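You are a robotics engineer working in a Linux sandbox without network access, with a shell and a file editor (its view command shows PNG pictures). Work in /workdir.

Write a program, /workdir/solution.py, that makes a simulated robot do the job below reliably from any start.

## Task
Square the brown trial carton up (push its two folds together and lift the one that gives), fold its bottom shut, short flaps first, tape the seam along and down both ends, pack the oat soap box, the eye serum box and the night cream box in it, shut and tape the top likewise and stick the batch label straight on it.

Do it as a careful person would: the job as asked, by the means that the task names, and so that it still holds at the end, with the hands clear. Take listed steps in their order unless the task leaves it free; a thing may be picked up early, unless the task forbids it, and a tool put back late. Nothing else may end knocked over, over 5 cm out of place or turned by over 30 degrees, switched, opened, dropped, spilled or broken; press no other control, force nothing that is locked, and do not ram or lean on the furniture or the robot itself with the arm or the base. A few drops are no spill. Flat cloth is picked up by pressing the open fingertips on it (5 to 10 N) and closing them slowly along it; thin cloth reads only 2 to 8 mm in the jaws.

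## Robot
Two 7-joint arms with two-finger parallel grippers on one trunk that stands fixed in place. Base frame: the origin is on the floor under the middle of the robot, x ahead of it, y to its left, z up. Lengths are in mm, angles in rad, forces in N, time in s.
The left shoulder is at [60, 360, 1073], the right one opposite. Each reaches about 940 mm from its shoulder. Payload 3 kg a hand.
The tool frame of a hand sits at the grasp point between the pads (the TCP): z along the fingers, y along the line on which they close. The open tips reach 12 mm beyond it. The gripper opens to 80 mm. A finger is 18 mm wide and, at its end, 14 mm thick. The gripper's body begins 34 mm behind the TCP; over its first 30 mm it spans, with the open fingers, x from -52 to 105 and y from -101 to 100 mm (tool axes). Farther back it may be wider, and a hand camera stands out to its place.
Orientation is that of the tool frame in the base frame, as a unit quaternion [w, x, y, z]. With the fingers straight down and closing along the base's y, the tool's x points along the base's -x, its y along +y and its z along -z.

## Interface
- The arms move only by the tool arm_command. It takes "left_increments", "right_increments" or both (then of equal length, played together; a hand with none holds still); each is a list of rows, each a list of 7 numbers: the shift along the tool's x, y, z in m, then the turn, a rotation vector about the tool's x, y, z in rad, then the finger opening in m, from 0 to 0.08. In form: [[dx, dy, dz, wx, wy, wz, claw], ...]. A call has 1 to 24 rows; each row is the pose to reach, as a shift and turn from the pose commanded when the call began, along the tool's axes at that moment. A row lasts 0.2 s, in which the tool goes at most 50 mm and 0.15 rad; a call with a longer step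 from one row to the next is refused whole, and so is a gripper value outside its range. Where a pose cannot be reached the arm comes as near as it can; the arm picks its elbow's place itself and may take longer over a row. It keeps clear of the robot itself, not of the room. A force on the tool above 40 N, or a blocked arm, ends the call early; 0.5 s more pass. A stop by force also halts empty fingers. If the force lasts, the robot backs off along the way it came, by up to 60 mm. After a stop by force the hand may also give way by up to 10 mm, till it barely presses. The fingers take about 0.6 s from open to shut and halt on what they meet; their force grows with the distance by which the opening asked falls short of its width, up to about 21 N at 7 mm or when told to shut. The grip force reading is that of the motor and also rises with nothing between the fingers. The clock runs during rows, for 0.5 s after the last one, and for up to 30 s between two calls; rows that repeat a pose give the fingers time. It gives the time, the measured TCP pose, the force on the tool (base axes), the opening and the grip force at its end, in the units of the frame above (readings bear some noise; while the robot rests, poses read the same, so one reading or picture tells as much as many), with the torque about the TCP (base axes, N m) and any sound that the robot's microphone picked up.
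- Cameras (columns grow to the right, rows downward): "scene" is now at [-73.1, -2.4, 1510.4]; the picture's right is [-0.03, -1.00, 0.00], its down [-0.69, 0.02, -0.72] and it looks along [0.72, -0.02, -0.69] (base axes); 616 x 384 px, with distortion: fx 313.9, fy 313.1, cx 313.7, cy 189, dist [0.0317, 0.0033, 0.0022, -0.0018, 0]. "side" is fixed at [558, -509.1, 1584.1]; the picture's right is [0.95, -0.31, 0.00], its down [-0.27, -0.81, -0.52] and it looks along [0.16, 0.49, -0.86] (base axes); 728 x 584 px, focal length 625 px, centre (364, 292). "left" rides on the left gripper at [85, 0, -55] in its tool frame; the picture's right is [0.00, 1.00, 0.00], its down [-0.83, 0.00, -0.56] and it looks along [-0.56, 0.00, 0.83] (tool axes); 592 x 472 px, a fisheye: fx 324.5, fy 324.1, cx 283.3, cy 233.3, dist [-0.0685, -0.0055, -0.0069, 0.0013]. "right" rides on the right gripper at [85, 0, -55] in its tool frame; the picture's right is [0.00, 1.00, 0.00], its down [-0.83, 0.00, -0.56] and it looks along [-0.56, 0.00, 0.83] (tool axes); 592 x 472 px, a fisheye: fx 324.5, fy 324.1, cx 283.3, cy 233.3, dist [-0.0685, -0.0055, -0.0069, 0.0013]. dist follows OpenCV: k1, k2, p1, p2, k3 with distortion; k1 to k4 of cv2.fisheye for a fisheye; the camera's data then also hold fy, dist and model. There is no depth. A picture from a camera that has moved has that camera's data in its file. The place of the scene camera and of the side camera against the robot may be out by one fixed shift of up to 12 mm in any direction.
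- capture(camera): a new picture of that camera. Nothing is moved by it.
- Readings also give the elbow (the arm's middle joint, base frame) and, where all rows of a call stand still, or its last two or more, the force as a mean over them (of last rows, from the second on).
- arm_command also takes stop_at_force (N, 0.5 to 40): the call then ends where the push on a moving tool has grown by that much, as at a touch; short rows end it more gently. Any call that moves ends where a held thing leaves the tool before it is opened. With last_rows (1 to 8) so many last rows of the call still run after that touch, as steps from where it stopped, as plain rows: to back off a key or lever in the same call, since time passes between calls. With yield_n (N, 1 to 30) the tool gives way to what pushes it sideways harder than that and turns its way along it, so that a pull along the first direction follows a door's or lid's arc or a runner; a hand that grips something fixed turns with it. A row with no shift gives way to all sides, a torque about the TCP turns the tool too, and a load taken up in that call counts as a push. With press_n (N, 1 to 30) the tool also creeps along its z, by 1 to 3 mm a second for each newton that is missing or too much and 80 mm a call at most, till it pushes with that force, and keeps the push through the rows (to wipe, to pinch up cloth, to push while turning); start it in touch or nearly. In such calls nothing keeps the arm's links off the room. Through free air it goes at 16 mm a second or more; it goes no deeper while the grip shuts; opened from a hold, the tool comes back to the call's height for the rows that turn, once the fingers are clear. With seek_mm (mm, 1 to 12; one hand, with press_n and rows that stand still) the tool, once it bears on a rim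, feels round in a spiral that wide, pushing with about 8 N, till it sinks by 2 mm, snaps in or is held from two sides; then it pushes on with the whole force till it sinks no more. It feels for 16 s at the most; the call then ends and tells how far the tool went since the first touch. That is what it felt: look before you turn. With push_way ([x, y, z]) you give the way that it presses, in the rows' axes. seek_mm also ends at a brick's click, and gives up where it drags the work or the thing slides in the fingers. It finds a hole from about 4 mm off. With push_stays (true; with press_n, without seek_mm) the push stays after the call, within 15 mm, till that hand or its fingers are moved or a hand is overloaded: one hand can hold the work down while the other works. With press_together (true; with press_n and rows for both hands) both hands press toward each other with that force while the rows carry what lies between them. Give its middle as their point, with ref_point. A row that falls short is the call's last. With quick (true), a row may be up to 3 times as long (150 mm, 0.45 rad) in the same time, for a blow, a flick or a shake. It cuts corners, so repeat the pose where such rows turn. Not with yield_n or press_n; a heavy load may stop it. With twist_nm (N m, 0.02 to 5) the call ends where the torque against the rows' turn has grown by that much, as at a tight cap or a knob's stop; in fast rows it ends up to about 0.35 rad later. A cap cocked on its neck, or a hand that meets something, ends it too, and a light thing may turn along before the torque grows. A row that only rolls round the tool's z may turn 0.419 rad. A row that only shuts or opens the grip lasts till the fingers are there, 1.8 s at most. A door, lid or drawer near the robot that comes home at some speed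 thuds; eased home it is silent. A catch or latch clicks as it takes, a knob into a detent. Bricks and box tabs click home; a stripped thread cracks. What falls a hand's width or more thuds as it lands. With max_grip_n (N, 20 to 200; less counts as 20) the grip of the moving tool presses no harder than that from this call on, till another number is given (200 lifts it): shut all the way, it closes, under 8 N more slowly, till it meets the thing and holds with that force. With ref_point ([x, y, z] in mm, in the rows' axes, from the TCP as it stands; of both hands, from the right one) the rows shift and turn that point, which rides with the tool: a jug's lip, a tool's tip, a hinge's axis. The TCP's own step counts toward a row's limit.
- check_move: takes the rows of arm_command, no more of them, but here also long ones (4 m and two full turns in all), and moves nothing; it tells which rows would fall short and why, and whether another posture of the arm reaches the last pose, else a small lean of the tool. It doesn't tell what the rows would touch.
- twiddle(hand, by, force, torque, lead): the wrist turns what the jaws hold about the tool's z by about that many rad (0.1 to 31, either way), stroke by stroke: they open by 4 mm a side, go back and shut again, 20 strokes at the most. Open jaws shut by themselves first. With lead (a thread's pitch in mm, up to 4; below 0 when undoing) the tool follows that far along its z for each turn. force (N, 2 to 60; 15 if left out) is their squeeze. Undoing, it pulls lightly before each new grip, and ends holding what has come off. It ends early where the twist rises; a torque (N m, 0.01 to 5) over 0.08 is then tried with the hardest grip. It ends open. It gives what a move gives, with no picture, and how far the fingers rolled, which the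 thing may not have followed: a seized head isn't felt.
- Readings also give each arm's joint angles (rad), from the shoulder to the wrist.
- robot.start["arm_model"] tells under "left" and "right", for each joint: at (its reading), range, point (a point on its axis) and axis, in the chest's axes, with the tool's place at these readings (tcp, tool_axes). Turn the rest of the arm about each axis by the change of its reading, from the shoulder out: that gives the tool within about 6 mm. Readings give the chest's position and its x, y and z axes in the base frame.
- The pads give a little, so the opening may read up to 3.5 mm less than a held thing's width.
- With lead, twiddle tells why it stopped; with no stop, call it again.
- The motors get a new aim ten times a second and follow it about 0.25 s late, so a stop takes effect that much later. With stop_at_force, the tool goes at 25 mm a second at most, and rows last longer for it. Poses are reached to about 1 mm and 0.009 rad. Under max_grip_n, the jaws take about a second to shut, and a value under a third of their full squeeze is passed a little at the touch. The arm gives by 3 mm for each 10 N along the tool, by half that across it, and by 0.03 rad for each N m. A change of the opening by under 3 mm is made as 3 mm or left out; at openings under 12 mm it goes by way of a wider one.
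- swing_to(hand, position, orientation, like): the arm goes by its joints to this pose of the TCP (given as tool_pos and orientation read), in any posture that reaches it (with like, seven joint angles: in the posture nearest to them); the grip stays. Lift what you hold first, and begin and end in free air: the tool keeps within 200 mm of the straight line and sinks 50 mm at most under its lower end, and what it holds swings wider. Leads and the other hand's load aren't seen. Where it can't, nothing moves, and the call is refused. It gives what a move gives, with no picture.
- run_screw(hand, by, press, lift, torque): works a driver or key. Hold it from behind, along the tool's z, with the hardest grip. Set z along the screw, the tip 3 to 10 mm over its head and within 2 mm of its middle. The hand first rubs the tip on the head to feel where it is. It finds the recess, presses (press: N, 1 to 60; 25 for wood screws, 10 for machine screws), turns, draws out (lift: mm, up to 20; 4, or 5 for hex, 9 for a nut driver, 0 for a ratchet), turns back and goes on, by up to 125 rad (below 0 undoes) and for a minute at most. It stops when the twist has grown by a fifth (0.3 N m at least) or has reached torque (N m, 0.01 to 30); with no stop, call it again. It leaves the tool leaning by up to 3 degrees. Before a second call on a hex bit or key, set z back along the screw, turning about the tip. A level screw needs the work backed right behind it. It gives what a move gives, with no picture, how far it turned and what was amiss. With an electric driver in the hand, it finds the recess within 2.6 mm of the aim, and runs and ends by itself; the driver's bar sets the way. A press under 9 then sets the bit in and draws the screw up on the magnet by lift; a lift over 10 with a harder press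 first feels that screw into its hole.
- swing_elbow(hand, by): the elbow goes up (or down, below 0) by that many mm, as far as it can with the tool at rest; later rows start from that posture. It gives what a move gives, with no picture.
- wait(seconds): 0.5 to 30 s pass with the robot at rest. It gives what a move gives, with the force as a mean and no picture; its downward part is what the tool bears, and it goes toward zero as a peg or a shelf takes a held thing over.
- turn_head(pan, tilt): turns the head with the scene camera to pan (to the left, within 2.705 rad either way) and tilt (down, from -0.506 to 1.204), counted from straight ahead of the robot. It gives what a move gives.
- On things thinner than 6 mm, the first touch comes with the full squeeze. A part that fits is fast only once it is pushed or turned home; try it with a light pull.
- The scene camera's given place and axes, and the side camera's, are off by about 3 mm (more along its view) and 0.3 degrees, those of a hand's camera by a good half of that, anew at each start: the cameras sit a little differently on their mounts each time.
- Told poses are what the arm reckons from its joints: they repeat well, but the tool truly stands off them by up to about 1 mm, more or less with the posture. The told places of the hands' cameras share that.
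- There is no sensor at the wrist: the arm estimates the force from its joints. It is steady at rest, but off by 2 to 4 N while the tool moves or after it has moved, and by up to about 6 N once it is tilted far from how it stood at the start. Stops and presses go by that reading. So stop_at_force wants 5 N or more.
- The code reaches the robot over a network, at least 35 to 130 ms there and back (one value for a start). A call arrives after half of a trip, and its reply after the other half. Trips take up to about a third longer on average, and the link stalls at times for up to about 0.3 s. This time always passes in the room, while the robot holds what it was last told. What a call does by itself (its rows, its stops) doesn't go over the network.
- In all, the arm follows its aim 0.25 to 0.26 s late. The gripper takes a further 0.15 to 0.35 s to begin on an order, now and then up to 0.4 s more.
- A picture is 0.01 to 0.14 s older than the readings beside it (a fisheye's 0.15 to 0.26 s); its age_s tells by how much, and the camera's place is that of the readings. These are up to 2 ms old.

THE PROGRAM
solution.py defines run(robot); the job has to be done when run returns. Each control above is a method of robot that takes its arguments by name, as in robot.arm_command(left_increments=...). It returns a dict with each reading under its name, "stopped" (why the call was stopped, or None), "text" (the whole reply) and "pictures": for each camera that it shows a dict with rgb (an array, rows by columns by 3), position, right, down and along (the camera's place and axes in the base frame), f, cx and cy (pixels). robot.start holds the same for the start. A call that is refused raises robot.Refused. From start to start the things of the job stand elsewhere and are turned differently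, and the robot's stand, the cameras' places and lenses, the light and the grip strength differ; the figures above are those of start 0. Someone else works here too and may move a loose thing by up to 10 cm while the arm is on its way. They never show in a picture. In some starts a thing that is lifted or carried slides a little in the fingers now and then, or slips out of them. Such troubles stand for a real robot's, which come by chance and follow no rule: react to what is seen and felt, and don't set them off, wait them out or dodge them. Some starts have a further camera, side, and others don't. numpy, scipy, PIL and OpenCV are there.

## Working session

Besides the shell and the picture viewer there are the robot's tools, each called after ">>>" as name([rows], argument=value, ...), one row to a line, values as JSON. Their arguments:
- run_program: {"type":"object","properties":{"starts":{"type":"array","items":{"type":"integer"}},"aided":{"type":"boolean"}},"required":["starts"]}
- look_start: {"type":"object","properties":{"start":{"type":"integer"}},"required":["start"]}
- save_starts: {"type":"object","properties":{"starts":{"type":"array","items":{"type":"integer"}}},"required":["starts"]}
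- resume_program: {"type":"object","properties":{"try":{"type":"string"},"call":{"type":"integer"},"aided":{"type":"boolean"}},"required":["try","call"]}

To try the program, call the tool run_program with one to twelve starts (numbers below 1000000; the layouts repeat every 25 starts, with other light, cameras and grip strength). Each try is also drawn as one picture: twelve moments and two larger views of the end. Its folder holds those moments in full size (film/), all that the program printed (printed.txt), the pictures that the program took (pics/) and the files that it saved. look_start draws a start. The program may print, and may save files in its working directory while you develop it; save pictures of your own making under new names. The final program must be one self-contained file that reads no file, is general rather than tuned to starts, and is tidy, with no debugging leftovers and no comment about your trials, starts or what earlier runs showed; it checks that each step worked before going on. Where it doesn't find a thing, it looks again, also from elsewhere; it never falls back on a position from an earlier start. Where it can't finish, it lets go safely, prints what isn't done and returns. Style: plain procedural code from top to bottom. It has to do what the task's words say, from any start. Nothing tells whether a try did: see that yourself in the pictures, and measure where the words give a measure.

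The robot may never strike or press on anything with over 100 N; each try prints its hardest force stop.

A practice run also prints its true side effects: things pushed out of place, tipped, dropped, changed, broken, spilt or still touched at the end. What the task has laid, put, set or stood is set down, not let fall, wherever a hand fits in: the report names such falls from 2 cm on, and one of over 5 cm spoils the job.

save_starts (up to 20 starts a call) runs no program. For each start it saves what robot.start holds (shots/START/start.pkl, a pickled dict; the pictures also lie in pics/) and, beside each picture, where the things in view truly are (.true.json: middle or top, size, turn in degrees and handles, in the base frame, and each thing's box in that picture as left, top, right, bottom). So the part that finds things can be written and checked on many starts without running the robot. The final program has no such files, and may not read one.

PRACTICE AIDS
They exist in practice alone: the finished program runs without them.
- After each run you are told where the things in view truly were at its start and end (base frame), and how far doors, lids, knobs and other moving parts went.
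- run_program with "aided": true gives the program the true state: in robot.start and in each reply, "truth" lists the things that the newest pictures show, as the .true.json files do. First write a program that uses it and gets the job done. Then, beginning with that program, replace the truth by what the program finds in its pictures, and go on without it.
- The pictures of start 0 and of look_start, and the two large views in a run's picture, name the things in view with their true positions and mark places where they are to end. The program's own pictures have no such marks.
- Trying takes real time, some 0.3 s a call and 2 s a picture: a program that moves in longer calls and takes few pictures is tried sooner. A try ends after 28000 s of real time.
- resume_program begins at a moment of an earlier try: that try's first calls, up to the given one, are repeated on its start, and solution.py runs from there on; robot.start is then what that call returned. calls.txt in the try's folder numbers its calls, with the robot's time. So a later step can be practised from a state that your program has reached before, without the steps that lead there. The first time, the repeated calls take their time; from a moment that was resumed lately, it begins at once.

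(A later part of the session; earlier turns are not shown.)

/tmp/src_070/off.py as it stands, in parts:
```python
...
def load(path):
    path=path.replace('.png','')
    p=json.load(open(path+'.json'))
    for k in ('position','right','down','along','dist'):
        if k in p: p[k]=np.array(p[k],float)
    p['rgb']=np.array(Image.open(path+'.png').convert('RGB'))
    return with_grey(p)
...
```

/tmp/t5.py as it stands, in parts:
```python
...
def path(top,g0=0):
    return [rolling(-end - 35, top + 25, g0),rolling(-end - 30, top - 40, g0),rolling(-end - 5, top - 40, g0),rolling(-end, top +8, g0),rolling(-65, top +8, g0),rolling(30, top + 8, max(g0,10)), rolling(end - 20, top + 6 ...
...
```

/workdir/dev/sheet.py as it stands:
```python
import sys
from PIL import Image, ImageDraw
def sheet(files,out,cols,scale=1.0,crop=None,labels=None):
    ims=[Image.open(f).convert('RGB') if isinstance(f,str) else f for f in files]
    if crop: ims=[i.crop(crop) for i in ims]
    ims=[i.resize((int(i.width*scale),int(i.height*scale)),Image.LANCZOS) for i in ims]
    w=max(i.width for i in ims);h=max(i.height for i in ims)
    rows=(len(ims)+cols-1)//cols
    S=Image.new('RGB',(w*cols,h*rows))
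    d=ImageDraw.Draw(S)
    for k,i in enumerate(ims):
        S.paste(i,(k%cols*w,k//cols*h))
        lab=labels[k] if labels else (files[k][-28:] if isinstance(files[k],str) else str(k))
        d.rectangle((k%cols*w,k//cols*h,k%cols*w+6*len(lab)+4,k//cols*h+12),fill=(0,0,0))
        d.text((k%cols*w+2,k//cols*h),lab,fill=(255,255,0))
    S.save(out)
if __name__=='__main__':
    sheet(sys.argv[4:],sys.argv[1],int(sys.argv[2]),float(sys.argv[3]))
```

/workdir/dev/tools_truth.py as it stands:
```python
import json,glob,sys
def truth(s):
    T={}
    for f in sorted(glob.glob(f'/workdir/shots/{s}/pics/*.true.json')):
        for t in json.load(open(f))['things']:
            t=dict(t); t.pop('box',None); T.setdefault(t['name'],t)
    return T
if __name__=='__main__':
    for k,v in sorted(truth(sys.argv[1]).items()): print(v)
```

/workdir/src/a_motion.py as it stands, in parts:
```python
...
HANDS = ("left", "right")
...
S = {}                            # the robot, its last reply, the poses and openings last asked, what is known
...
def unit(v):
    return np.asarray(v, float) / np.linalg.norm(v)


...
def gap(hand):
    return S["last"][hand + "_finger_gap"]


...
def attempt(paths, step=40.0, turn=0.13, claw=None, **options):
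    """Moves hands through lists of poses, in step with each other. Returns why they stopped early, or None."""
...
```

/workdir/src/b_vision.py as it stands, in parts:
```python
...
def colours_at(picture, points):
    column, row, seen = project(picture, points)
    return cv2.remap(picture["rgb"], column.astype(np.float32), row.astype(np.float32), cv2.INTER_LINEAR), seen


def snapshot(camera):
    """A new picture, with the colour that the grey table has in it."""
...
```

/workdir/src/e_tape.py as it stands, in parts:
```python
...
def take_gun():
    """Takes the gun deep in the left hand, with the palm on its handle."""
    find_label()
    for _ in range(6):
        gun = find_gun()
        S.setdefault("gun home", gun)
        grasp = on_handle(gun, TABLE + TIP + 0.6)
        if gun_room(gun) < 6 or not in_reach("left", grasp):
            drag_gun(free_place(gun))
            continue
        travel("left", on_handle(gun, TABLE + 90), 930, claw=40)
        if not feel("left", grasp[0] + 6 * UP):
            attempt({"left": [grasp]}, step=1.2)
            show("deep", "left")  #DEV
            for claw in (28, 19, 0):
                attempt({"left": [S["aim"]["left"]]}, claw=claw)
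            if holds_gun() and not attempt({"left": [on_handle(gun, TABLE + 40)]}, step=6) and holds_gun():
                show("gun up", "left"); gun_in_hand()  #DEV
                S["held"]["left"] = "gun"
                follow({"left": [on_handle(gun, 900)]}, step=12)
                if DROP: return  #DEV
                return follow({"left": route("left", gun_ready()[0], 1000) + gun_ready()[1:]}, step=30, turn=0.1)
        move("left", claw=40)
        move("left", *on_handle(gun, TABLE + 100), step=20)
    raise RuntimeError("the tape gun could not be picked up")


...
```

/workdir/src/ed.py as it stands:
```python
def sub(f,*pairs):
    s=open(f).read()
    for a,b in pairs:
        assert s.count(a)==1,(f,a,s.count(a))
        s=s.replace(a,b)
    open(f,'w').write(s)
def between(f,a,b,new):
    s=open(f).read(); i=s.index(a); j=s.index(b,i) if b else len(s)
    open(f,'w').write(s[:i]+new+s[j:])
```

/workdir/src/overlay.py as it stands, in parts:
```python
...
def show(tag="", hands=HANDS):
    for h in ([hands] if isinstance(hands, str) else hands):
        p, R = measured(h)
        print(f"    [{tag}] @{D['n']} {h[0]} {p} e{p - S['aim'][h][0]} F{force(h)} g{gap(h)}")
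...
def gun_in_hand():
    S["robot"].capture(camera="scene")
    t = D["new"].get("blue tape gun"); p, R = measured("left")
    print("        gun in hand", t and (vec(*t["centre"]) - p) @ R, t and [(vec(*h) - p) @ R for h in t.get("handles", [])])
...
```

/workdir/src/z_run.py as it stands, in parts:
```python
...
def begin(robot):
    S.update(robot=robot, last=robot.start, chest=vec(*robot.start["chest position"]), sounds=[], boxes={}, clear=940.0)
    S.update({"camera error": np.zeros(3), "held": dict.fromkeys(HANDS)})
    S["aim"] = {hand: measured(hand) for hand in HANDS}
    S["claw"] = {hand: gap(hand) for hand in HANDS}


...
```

>>> run_program(starts=[0,25,50], aided=true)

```text
start 0: the program ran to its end; ended at 76 s after 46 calls; force stops 0; side effects: none; picture: runs/075_start0/film.png
truly, at the start (base frame, mm): brown trial carton middle [735.0, 105.0, 732.0], turned -90.0 degrees; oat soap box middle [609.0, -346.0, 745.0], turned 164.0 degrees; brown trial carton inside top [690.0, 105.0, 808.0], turned -90.0 degrees; eye serum box middle [826.0, -206.0, 747.0], turned -142.0 degrees; night cream box middle [751.0, -374.0, 750.0], turned -60.0 degrees; batch label middle [675.0, 315.0, 805.0], turned -90.0 degrees; label feeder middle [701.0, 315.0, 767.0], turned -90.0 degrees; brown trial carton left bottom flap middle [650.0, 140.0, 738.0], turned to 0.0 degrees (shut 90.0, open 0.0); brown trial carton left wall middle [735.0, 140.0, 738.0], turned to 2.0 degrees (shut 90.0, open 0.0); brown trial carton front bottom flap middle [646.0, 105.0, 732.0], turned to 0.0 degrees (shut 90.0, open 0.0); blue tape gun middle [764.0, 469.0, 759.0], turned 10.0 degrees; brown trial carton left top flap middle [820.0, 140.0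, 738.0], turned to 0.0 degrees (shut 90.0, open 0.0); brown trial carton right bottom flap middle [650.0, -80.0, 734.0], turned to -0.0 degrees (shut 90.0, open 0.0); brown trial carton back bottom flap middle [646.0, -45.0, 741.0], turned to 0.0 degrees (shut 90.0, open 0.0); brown trial carton front top flap middle [824.0, 105.0, 732.0], turned to 0.0 degrees (shut 90.0, open 0.0); brown trial carton right wall middle [735.0, -80.0, 734.0], turned to 2.0 degrees (shut 90.0, open 0.0)
truly, at the end (base frame, mm): brown trial carton middle [735.0, 105.0, 732.0], turned -90.0 degrees; oat soap box middle [609.0, -346.0, 745.0], turned 164.0 degrees; brown trial carton inside top [690.0, 105.0, 808.0], turned -90.0 degrees; eye serum box middle [826.0, -206.0, 747.0], turned -142.0 degrees; night cream box middle [751.0, -374.0, 750.0], turned -60.0 degrees; batch label middle [675.0, 315.0, 805.0], turned -90.0 degrees; blue tape gun middle [763.0, 519.0, 759.0], turned 11.0 degrees; label feeder middle [701.0, 315.0, 767.0], turned -90.0 degrees; brown trial carton left wall middle [735.0, 140.0, 738.0], turned to 2.0 degrees (shut 90.0, open 0.0); brown trial carton left bottom flap middle [650.0, 140.0, 738.0], turned to 0.0 degrees (shut 90.0, open 0.0); brown trial carton left top flap middle [820.0, 140.0, 738.0], turned to 0.0 degrees (shut 90.0, open 0.0); brown trial carton front bottom flap middle [646.0, 105.0, 732.0], turned to 0.0 degrees (shut 90.0, open 0.0); brown trial carton front top flap middle [824.0, 105.0, 732.0], turned to 0.0 degrees (shut 90.0, open 0.0)
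truly, parts that move: brown trial carton left bottom flap turns from 90 (shut) to 0 (open) degrees: 0 at the start, 0 to 0 on the way, 0 at the end; brown trial carton left wall turns from 90 (shut) to 0 (open) degrees: 2 at the start, 2 to 2 on the way, 2 at the end; brown trial carton front bottom flap turns from 90 (shut) to 0 (open) degrees: 0 at the start, 0 to 0 on the way, 0 at the end; brown trial carton left top flap turns from 90 (shut) to 0 (open) degrees: 0 at the start, 0 to 0 on the way, 0 at the end; brown trial carton right bottom flap turns from 90 (shut) to 0 (open) degrees: -0 at the start, -0 to -0 on the way, -0 at the end; brown trial carton back bottom flap turns from 90 (shut) to 0 (open) degrees: 0 at the start, 0 to 0 on the way, 0 at the end; brown trial carton front top flap turns from 90 (shut) to 0 (open) degrees: 0 at the start, 0 to 0 on the way, 0 at the end; brown trial carton right wall turns from 90 (shut) to 0 (open) degrees: 2 at the start, 2 to 2 on the way, 2 at the end
> lay_gun_down @40 t=60
END @46 t=76.0 real=94

start 25: the program ran to its end; ended at 0 s after 1 calls; force stops 0; side effects: none; picture: runs/075_start25/film.png
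truly, at the start (base frame, mm): oat soap box middle [609.0, -346.0, 745.0], turned 164.0 degrees; brown trial carton inside top [690.0, 105.0, 808.0], turned -90.0 degrees; eye serum box middle [826.0, -206.0, 747.0], turned -142.0 degrees; night cream box middle [751.0, -374.0, 750.0], turned -60.0 degrees; batch label middle [675.0, 315.0, 805.0], turned -90.0 degrees; label feeder middle [701.0, 315.0, 767.0], turned -90.0 degrees; brown trial carton right bottom flap middle [650.0, -80.0, 734.0], turned to -0.0 degrees (shut 90.0, open 0.0); brown trial carton left bottom flap middle [650.0, 140.0, 738.0], turned to 0.0 degrees (shut 90.0, open 0.0); brown trial carton left wall middle [735.0, 140.0, 738.0], turned to 2.0 degrees (shut 90.0, open 0.0); brown trial carton back bottom flap middle [646.0, -45.0, 741.0], turned to 0.0 degrees (shut 90.0, open 0.0); brown trial carton front bottom flap middle [646.0, 105.0, 732.0], turned to 0.0 degrees (shut 90.0, open 0.0); brown trial carton left top flap middle [820.0, 140.0, 738.0], turned to 0.0 degrees (shut 90.0, open 0.0); brown trial carton right wall middle [735.0, -80.0, 734.0], turned to 2.0 degrees (shut 90.0, open 0.0); brown trial carton back wall middle [735.0, -45.0, 741.0], turned to 178.0 degrees (shut 90.0, open 0.0); brown trial carton front top flap middle [824.0, 105.0, 732.0], turned to 0.0 degrees (shut 90.0, open 0.0); blue tape gun middle [764.0, 469.0, 759.0], turned 10.0 degrees
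truly, at the end (base frame, mm): oat soap box middle [609.0, -346.0, 745.0], turned 164.0 degrees; brown trial carton inside top [690.0, 105.0, 808.0], turned -90.0 degrees; eye serum box middle [826.0, -206.0, 747.0], turned -142.0 degrees; night cream box middle [751.0, -374.0, 750.0], turned -60.0 degrees; batch label middle [675.0, 315.0, 805.0], turned -90.0 degrees; label feeder middle [701.0, 315.0, 767.0], turned -90.0 degrees; brown trial carton right bottom flap middle [650.0, -80.0, 734.0], turned to -0.0 degrees (shut 90.0, open 0.0); brown trial carton left bottom flap middle [650.0, 140.0, 738.0], turned to 0.0 degrees (shut 90.0, open 0.0); brown trial carton left wall middle [735.0, 140.0, 738.0], turned to 2.0 degrees (shut 90.0, open 0.0); brown trial carton back bottom flap middle [646.0, -45.0, 741.0], turned to 0.0 degrees (shut 90.0, open 0.0); brown trial carton front bottom flap middle [646.0, 105.0, 732.0], turned to 0.0 degrees (shut 90.0, open 0.0); brown trial carton left top flap middle [820.0, 140.0, 738.0], turned to 0.0 degrees (shut 90.0, open 0.0); brown trial carton right wall middle [735.0, -80.0, 734.0], turned to 2.0 degrees (shut 90.0, open 0.0); brown trial carton back wall middle [735.0, -45.0, 741.0], turned to 178.0 degrees (shut 90.0, open 0.0); brown trial carton front top flap middle [824.0, 105.0, 732.0], turned to 0.0 degrees (shut 90.0, open 0.0); blue tape gun middle [764.0, 469.0, 759.0], turned 10.0 degrees
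truly, parts that move: brown trial carton right bottom flap turns from 90 (shut) to 0 (open) degrees: -0 at the start, -0 to -0 on the way, -0 at the end; brown trial carton left bottom flap turns from 90 (shut) to 0 (open) degrees: 0 at the start, 0 to 0 on the way, 0 at the end; brown trial carton left wall turns from 90 (shut) to 0 (open) degrees: 2 at the start, 2 to 2 on the way, 2 at the end; brown trial carton back bottom flap turns from 90 (shut) to 0 (open) degrees: 0 at the start, 0 to 0 on the way, 0 at the end; brown trial carton front bottom flap turns from 90 (shut) to 0 (open) degrees: 0 at the start, 0 to 0 on the way, 0 at the end; brown trial carton left top flap turns from 90 (shut) to 0 (open) degrees: 0 at the start, 0 to 0 on the way, 0 at the end; brown trial carton right wall turns from 90 (shut) to 0 (open) degrees: 2 at the start, 2 to 2 on the way, 2 at the end; brown trial carton back wall turns from 90 (shut) to 0 (open) degrees: 178 at the start, 178 to 178 on the way, 178 at the end

END @0 t=0.0 real=0

start 50: the program ran to its end; ended at 75 s after 46 calls; force stops 0; side effects: none; picture: runs/075_start50/film.png
truly, at the start (base frame, mm): oat soap box middle [609.0, -346.0, 745.0], turned 164.0 degrees; brown trial carton inside top [690.0, 105.0, 808.0], turned -90.0 degrees; eye serum box middle [826.0, -206.0, 747.0], turned -142.0 degrees; night cream box middle [751.0, -374.0, 750.0], turned -60.0 degrees; batch label middle [675.0, 315.0, 805.0], turned -90.0 degrees; label feeder middle [701.0, 315.0, 767.0], turned -90.0 degrees; brown trial carton left bottom flap middle [650.0, 140.0, 738.0], turned to 0.0 degrees (shut 90.0, open 0.0); brown trial carton front bottom flap middle [646.0, 105.0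, 732.0], turned to 0.0 degrees (shut 90.0, open 0.0); brown trial carton left wall middle [735.0, 140.0, 738.0], turned to 2.0 degrees (shut 90.0, open 0.0); brown trial carton left top flap middle [820.0, 140.0, 738.0], turned to 0.0 degrees (shut 90.0, open 0.0); brown trial carton front top flap middle [824.0, 105.0, 732.0], turned to 0.0 degrees (shut 90.0, open 0.0); brown trial carton back bottom flap middle [646.0, -45.0, 741.0], turned to 0.0 degrees (shut 90.0, open 0.0); blue tape gun middle [764.0, 469.0, 759.0], turned 10.0 degrees; brown trial carton back wall middle [735.0, -45.0, 741.0], turned to 178.0 degrees (shut 90.0, open 0.0); brown trial carton back top flap middle [824.0, -45.0, 741.0], turned to 0.0 degrees (shut 90.0, open 0.0)
truly, at the end (base frame, mm): brown trial carton middle [735.0, 105.0, 732.0], turned -90.0 degrees; oat soap box middle [609.0, -346.0, 745.0], turned 164.0 degrees; brown trial carton inside top [690.0, 105.0, 808.0], turned -90.0 degrees; eye serum box middle [826.0, -206.0, 747.0], turned -142.0 degrees; night cream box middle [751.0, -374.0, 750.0], turned -60.0 degrees; batch label middle [675.0, 315.0, 805.0], turned -90.0 degrees; blue tape gun middle [763.0, 522.0, 759.0], turned 11.0 degrees; label feeder middle [701.0, 315.0, 767.0], turned -90.0 degrees; brown trial carton left wall middle [735.0, 140.0, 738.0], turned to 2.0 degrees (shut 90.0, open 0.0); brown trial carton left bottom flap middle [650.0, 140.0, 738.0], turned to 0.0 degrees (shut 90.0, open 0.0); brown trial carton left top flap middle [820.0, 140.0, 738.0], turned to 0.0 degrees (shut 90.0, open 0.0); brown trial carton front bottom flap middle [646.0, 105.0, 732.0], turned to 0.0 degrees (shut 90.0, open 0.0); brown trial carton front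 top flap middle [824.0, 105.0, 732.0], turned to 0.0 degrees (shut 90.0, open 0.0)
truly, parts that move: brown trial carton left bottom flap turns from 90 (shut) to 0 (open) degrees: 0 at the start, 0 to 0 on the way, 0 at the end; brown trial carton front bottom flap turns from 90 (shut) to 0 (open) degrees: 0 at the start, 0 to 0 on the way, 0 at the end; brown trial carton left wall turns from 90 (shut) to 0 (open) degrees: 2 at the start, 2 to 2 on the way, 2 at the end; brown trial carton left top flap turns from 90 (shut) to 0 (open) degrees: 0 at the start, 0 to 0 on the way, 0 at the end; brown trial carton front top flap turns from 90 (shut) to 0 (open) degrees: 0 at the start, 0 to 0 on the way, 0 at the end; brown trial carton back bottom flap turns from 90 (shut) to 0 (open) degrees: 0 at the start, 0 to 0 on the way, 0 at the end; brown trial carton back wall turns from 90 (shut) to 0 (open) degrees: 178 at the start, 178 to 178 on the way, 178 at the end; brown trial carton back top flap turns from 90 (shut) to 0 (open) degrees: 0 at the start, 0 to 0 on the way, 0 at the end
> lay_gun_down @40 t=59
END @46 t=74.7 real=98
```

```bash
cd /workdir; grep -h -E "deep|in hand|EXC|END" runs/075*/log.txt | cut -c1-120; python3 - <<'E'
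import sys,glob; sys.path.insert(0,'dev')
from sheet import sheet
sheet([sorted(glob.glob(d+'/pics/*left.png'))[-1] for d in sorted(glob.glob('runs/075*'))],'/tmp/a.png',3,0.8)
E
```

```text
    [deep] @29 l [718.2 493.4 743.4] e[0.  0.3 0.2] F[ 1.3 -0.1  1.6] g39.9
        gun in hand [-50.8  17.7 -11. ] [array([ 42.4,   0.5, -19.6])]
        gun in hand [-51.2  17.  -11.2] [array([ 42.2,  -0.2, -20.7])]
END @46 t=76.0 real=94
DEV EXC 0     r = f(**k)
END @0 t=0.0 real=0
    [deep] @29 l [713.6 496.8 743.3] e[-0.1 -0.1  0.1] F[-0.7 -0.2  0.7] g39.9
        gun in hand [-53.9  17.5 -10.1] [array([ 38.9,   0.1, -20.3])]
        gun in hand [-54.4  17.1 -10.3] [array([ 39.1,  -0. , -20.4])]
END @46 t=74.7 real=98
```

View /tmp/a.png

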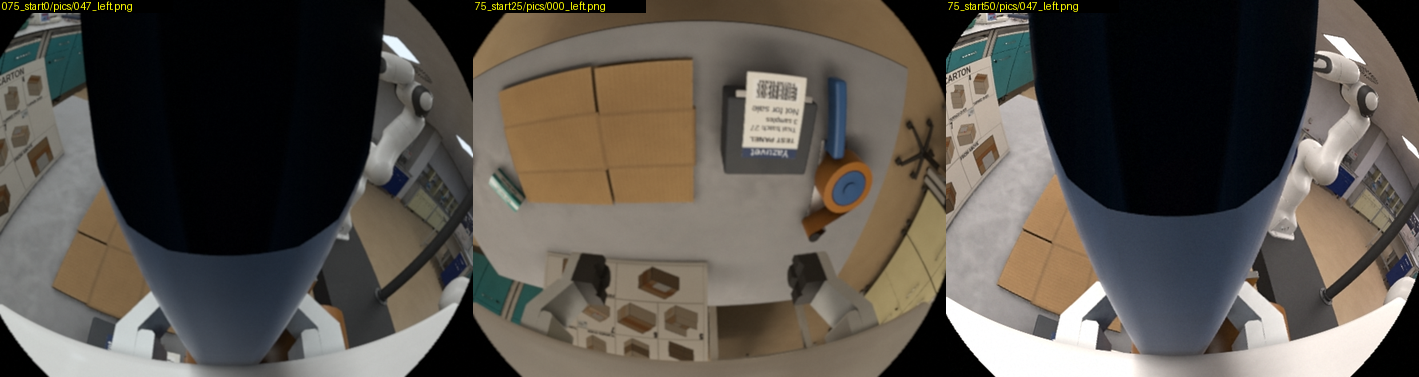

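```bash
cd /workdir; cat runs/075_start25/log.txt | cut -c1-400; cat runs/075_start25/calls.txt; python3 - <<'E'
import pickle,glob
import numpy as np
for f in sorted(glob.glob('shots/*/start.pkl'),key=lambda f:int(f.split('/')[1]))[:50]:
    s=pickle.load(open(f,'rb'))
    print(f.split('/')[1], s['left_finger_gap'], s['right_finger_gap'],end=' | ')
E
```

```text
DEV EXC 0     r = f(**k)
           ~~~~~~~~~~~~^^
Refused: 0.08020000000000001 is not a number from 0 to 0.08

END @0 t=0.0 real=0
0 80.0 80.0 | 1 80.1 80.1 | 2 80.1 80.1 | 3 80.0 80.0 | 4 80.0 80.0 | 5 80.2 80.2 | 6 79.9 79.9 | 7 79.9 79.9 | 8 79.9 79.9 | 9 79.9 79.9 | 10 80.0 80.0 | 11 80.0 80.0 | 12 79.9 79.9 | 13 79.9 79.9 | 14 80.0 80.0 | 15 80.0 80.0 | 16 80.0 80.0 | 17 79.9 79.9 | 18 80.2 80.2 | 19 80.1 80.1 | 20 80.0 80.0 | 21 80.0 80.0 | 22 80.0 80.0 | 23 79.9 79.9 | 24 79.9 79.9 | 25 80.2 80.2 | 26 80.0 80.0 | 27 79.9 79.9 | 28 80.1 80.1 | 29 80.0 80.0 | cat: runs/075_start25/calls.txt: No such file or directory
```

```bash
cd /workdir/src; python3 - <<'E'
from ed import *
sub('z_run.py', ('''    S["claw"] = {hand: gap(hand) for hand in HANDS}
''','''    S["claw"] = dict.fromkeys(HANDS, 80.0)
'''))
sub('e_tape.py', ('''                attempt({"left": [S["aim"]["left"]]}, claw=claw)
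''','''                attempt({"left": [S["aim"]["left"]]}, claw=claw)
            snapshot("left"); gun_in_hand()  #DEV
'''),('''                show("gun up", "left"); gun_in_hand()  #DEV
''','''                show("gun up", "left"); snapshot("left"); gun_in_hand()  #DEV
'''))
E
./mk.py dev '
survey(); S["carton"]=(vec(700,-100,TABLE),90.0)
take_gun()
gun_in_hand()
lay_gun_down()
'
```

```text
(no output)
```

>>> run_program(starts=[25,37], aided=true)

```text
start 25: the program ran to its end; ended at 79 s after 49 calls; force stops 0; side effects: none; picture: runs/076_start25/film.png
truly, at the start (base frame, mm): oat soap box middle [609.0, -346.0, 745.0], turned 164.0 degrees; brown trial carton inside top [690.0, 105.0, 808.0], turned -90.0 degrees; eye serum box middle [826.0, -206.0, 747.0], turned -142.0 degrees; night cream box middle [751.0, -374.0, 750.0], turned -60.0 degrees; batch label middle [675.0, 315.0, 805.0], turned -90.0 degrees; label feeder middle [701.0, 315.0, 767.0], turned -90.0 degrees; brown trial carton right bottom flap middle [650.0, -80.0, 734.0], turned to -0.0 degrees (shut 90.0, open 0.0); brown trial carton left bottom flap middle [650.0, 140.0, 738.0], turned to 0.0 degrees (shut 90.0, open 0.0); brown trial carton left wall middle [735.0, 140.0, 738.0], turned to 2.0 degrees (shut 90.0, open 0.0); brown trial carton back bottom flap middle [646.0, -45.0, 741.0], turned to 0.0 degrees (shut 90.0, open 0.0); brown trial carton front bottom flap middle [646.0, 105.0, 732.0], turned to 0.0 degrees (shut 90.0, open 0.0); brown trial carton left top flap middle [820.0, 140.0, 738.0], turned to 0.0 degrees (shut 90.0, open 0.0); brown trial carton right wall middle [735.0, -80.0, 734.0], turned to 2.0 degrees (shut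 90.0, open 0.0); brown trial carton back wall middle [735.0, -45.0, 741.0], turned to 178.0 degrees (shut 90.0, open 0.0); brown trial carton front top flap middle [824.0, 105.0, 732.0], turned to 0.0 degrees (shut 90.0, open 0.0); blue tape gun middle [764.0, 469.0, 759.0], turned 10.0 degrees
truly, at the end (base frame, mm): oat soap box middle [609.0, -346.0, 745.0], turned 164.0 degrees; brown trial carton inside top [690.0, 105.0, 808.0], turned -90.0 degrees; eye serum box middle [826.0, -206.0, 747.0], turned -142.0 degrees; night cream box middle [751.0, -374.0, 750.0], turned -60.0 degrees; batch label middle [675.0, 315.0, 805.0], turned -90.0 degrees; blue tape gun middle [764.0, 518.0, 759.0], turned 11.0 degrees; label feeder middle [701.0, 315.0, 767.0], turned -90.0 degrees; brown trial carton left wall middle [735.0, 140.0, 738.0], turned to 2.0 degrees (shut 90.0, open 0.0); brown trial carton left bottom flap middle [650.0, 140.0, 738.0], turned to 0.0 degrees (shut 90.0, open 0.0); brown trial carton left top flap middle [820.0, 140.0, 738.0], turned to 0.0 degrees (shut 90.0, open 0.0); brown trial carton front bottom flap middle [646.0, 105.0, 732.0], turned to 0.0 degrees (shut 90.0, open 0.0); brown trial carton front top flap middle [824.0, 105.0, 732.0], turned to 0.0 degrees (shut 90.0, open 0.0)
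truly, parts that move: brown trial carton right bottom flap turns from 90 (shut) to 0 (open) degrees: -0 at the start, -0 to -0 on the way, -0 at the end; brown trial carton left bottom flap turns from 90 (shut) to 0 (open) degrees: 0 at the start, 0 to 0 on the way, 0 at the end; brown trial carton left wall turns from 90 (shut) to 0 (open) degrees: 2 at the start, 2 to 2 on the way, 2 at the end; brown trial carton back bottom flap turns from 90 (shut) to 0 (open) degrees: 0 at the start, 0 to 0 on the way, 0 at the end; brown trial carton front bottom flap turns from 90 (shut) to 0 (open) degrees: 0 at the start, 0 to 0 on the way, 0 at the end; brown trial carton left top flap turns from 90 (shut) to 0 (open) degrees: 0 at the start, 0 to 0 on the way, 0 at the end; brown trial carton right wall turns from 90 (shut) to 0 (open) degrees: 2 at the start, 2 to 2 on the way, 2 at the end; brown trial carton back wall turns from 90 (shut) to 0 (open) degrees: 178 at the start, 178 to 178 on the way, 178 at the end
> lay_gun_down @43 t=64
END @49 t=79.4 real=115

start 37: the program ran to its end; ended at 78 s after 49 calls; force stops 0; side effects: none; picture: runs/076_start37/film.png
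truly, at the start (base frame, mm): oat soap box middle [674.0, -72.0, 745.0], turned 146.0 degrees; brown trial carton inside top [679.0, 267.0, 808.0], turned -100.0 degrees; eye serum box middle [587.0, -73.0, 747.0], turned -93.0 degrees; night cream box middle [644.0, -243.0, 750.0], turned -134.0 degrees; batch label middle [757.0, 458.0, 805.0], turned -93.0 degrees; brown trial carton right wall middle [689.0, 77.0, 734.0], turned to 2.0 degrees (shut 90.0, open 0.0); brown trial carton left bottom flap middle [645.0, 309.0, 738.0], turned to 0.0 degrees (shut 90.0, open 0.0); brown trial carton right bottom flap middle [606.0, 93.0, 734.0], turned to -0.0 degrees (shut 90.0, open 0.0); brown trial carton right top flap middle [773.0, 62.0, 734.0], turned to -0.0 degrees (shut 90.0, open 0.0); brown trial carton front bottom flap middle [635.0, 275.0, 732.0], turned to 0.0 degrees (shut 90.0, open 0.0); brown trial carton back wall middle [696.0, 112.0, 741.0], turned to 178.0 degrees (shut 90.0, open 0.0); brown trial carton back bottom flap middle [608.0, 128.0, 741.0], turned to 0.0 degrees (shut 90.0, open 0.0); brown trial carton back top flap middle [783.0, 96.0, 741.0], turned to 0.0 degrees (shut 90.0, open 0.0); brown trial carton left wall middle [729.0, 294.0, 738.0], turned to 2.0 degrees (shut 90.0, open 0.0); label feeder middle [783.0, 456.0, 767.0], turned -93.0 degrees
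truly, at the end (base frame, mm): oat soap box middle [674.0, -72.0, 745.0], turned 146.0 degrees; brown trial carton inside top [679.0, 267.0, 808.0], turned -100.0 degrees; eye serum box middle [587.0, -73.0, 747.0], turned -93.0 degrees; night cream box middle [644.0, -243.0, 750.0], turned -134.0 degrees; batch label middle [757.0, 458.0, 805.0], turned -93.0 degrees; blue tape gun middle [764.0, 670.0, 759.0], turned 10.0 degrees; label feeder middle [783.0, 456.0, 767.0], turned -93.0 degrees; brown trial carton left bottom flap middle [645.0, 309.0, 738.0], turned to 0.0 degrees (shut 90.0, open 0.0); brown trial carton left wall middle [729.0, 294.0, 738.0], turned to 2.0 degrees (shut 90.0, open 0.0); brown trial carton left top flap middle [812.0, 279.0, 738.0], turned to 0.0 degrees (shut 90.0, open 0.0); brown trial carton front bottom flap middle [635.0, 275.0, 732.0], turned to 0.0 degrees (shut 90.0, open 0.0)
truly, parts that move: brown trial carton right wall turns from 90 (shut) to 0 (open) degrees: 2 at the start, 2 to 2 on the way, 2 at the end; brown trial carton left bottom flap turns from 90 (shut) to 0 (open) degrees: 0 at the start, 0 to 0 on the way, 0 at the end; brown trial carton right bottom flap turns from 90 (shut) to 0 (open) degrees: -0 at the start, -0 to -0 on the way, -0 at the end; brown trial carton right top flap turns from 90 (shut) to 0 (open) degrees: -0 at the start, -0 to -0 on the way, -0 at the end; brown trial carton front bottom flap turns from 90 (shut) to 0 (open) degrees: 0 at the start, 0 to 0 on the way, 0 at the end; brown trial carton back wall turns from 90 (shut) to 0 (open) degrees: 178 at the start, 178 to 178 on the way, 178 at the end; brown trial carton back bottom flap turns from 90 (shut) to 0 (open) degrees: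 0 at the start, 0 to 0 on the way, 0 at the end; brown trial carton back top flap turns from 90 (shut) to 0 (open) degrees: 0 at the start, 0 to 0 on the way, 0 at the end
> lay_gun_down @43 t=62
END @49 t=77.8 real=109
```

```bash
cd /workdir; grep -h -E "deep|in hand|EXC|END" runs/076*/log.txt | cut -c1-120; python3 - <<'E'
import sys,glob; sys.path.insert(0,'dev')
from sheet import sheet
sheet([f for d in sorted(glob.glob('runs/076*')) for f in sorted(glob.glob(d+'/pics/*left.png'))[-2:]],'/tmp/a.png',4,0.6)
E
```

```text
    [deep] @29 l [717.9 491.7 742.8] e[ 0.   0.  -0.4] F[-0.9 -0.3  1.5] g39.9
        gun in hand [-50.2  17.2 -16.3] [array([ 43.7,  -0.7, -16.1])]
        gun in hand [-51.6  16.5 -11.4] [array([ 42.2,  -0.4, -20.4])]
        gun in hand [-50.9  17.8 -11.2] [array([ 42.5,   0.1, -19.3])]
END @49 t=79.4 real=115
    [deep] @29 l [714.2 643.9 743.5] e[-0.1  0.3  0.3] F[-0.1 -0.5  0.8] g39.7
        gun in hand [-53.1  17.6 -15.6] [array([ 39.9,  -0.3, -15.6])]
        gun in hand [-52.9  17.4 -15.6] [array([ 40.1,  -0.3, -16.4])]
        gun in hand [-52.6  17.2 -15.4] [array([ 40.7,  -0.5, -16.3])]
END @49 t=77.8 real=109
```

View /tmp/a.png

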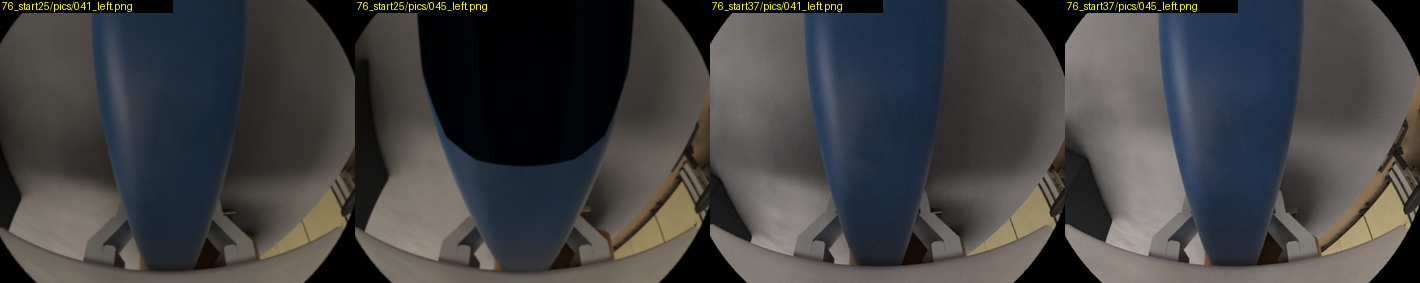

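```bash
cd /workdir/src; cat off.py; cat > /tmp/t.py <<'E'
import sys; sys.path.insert(0,'/workdir/src')
from off import *
import glob, json
from PIL import Image
def width(picture):
    z=0.83*np.array(picture['along'])-0.56*np.array(picture['down']); x=np.cross(picture['right'],z)
    points = picture["position"] + 20*unit(z) + np.arange(-20,20,0.05)[None,:,None]*np.array(picture['right']) - np.arange(0,3,0.5)[:,None,None]*x
    rgb,_=colours_at(picture,points); rgb=cv2.blur(rgb.astype(np.float32),(5,5))
    mask=(rgb[...,2]>1.25*rgb[...,0])|(rgb.max(2)<20)
    return mask.sum(1).mean()*0.05
for d in sorted(glob.glob('/workdir/runs/076*')):
    w=[]
    for f in sorted(glob.glob(d+'/pics/*left.png'))[-2:]:
        p=json.load(open(f[:-3]+'json')); p={k:(np.array(v) if isinstance(v,list) else v) for k,v in p.items()}; p['rgb']=np.array(Image.open(f).convert('RGB'))
        w.append(width(p))
    D=21*20/np.array(w); print(w,D,np.degrees((D[0]-D[1])/83))
E
python3 /tmp/t.py
```

```text
import json,glob,pickle,sys,time
for f in sorted(glob.glob('/workdir/src/[a-z]_*.py')): exec(''.join(l for l in open(f) if not l.rstrip().endswith('#DEV')))
sys.path.insert(0,'/workdir/dev')
from PIL import Image, ImageDraw
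from sheet import sheet
from tools_truth import truth
np.set_printoptions(precision=1, suppress=True, linewidth=200)
S['chest']=vec(0,0,1073)
def load(path):
    path=path.replace('.png','')
    p=json.load(open(path+'.json'))
    for k in ('position','right','down','along','dist'):
        if k in p: p[k]=np.array(p[k],float)
    p['rgb']=np.array(Image.open(path+'.png').convert('RGB'))
    return with_grey(p)
def pics(run,cam=''):
    return [x for x in sorted(glob.glob(f'/workdir/runs/{run}*/pics/*{cam}.png'),key=lambda x:int(x.split('/')[-1].split('_')[0])) if '/000_' not in x]
def drawn(picture,view,masks=(),k=1):
    rgb=colours_at(picture,view['points'])[0].copy(); rgb[~view['seen']]//=2
    rgb=cv2.resize(rgb,None,fx=k,fy=k)
    for m,c in zip(masks,((0,255,0),(255,0,255),(0,255,255))):
        cv2.drawContours(rgb,cv2.findContours((cv2.resize(m.astype(np.float32),None,fx=k,fy=k)>0.5).astype(np.uint8),cv2.RETR_LIST,cv2.CHAIN_APPROX_NONE)[0],-1,c,1)
    return Image.fromarray(rgb)
def tile(ims,cols,out='/tmp/a.png'):
    w,h=max(i.width for i in ims),max(i.height for i in ims)
    im=Image.new('RGB',(w*cols,h*((len(ims)+cols-1)//cols)))
    for i,a in enumerate(ims): im.paste(a,(w*(i%cols),h*(i//cols)))
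    im.save(out)
def shots(run,cam):
    """(picture, truth) of a run's own captures with one camera, for runs from scratch"""
    T=[(n,d) for n,c,d in pickle.load(open(glob.glob(f'/workdir/runs/{run}*/state.pkl')[0],'rb'))[2] if c==cam]
    P=pics(run,cam); assert len(P)==len(T),(len(P),len(T))
    for f,(n,d) in zip(P,T): yield n,load(f),d
[np.float64(16.316666666666666), np.float64(23.766666666666666)] [25.7 17.7] 5.569938328818783
[np.float64(14.950000000000001), np.float64(15.0)] [28.1 28. ] 0.06464447057929197
```

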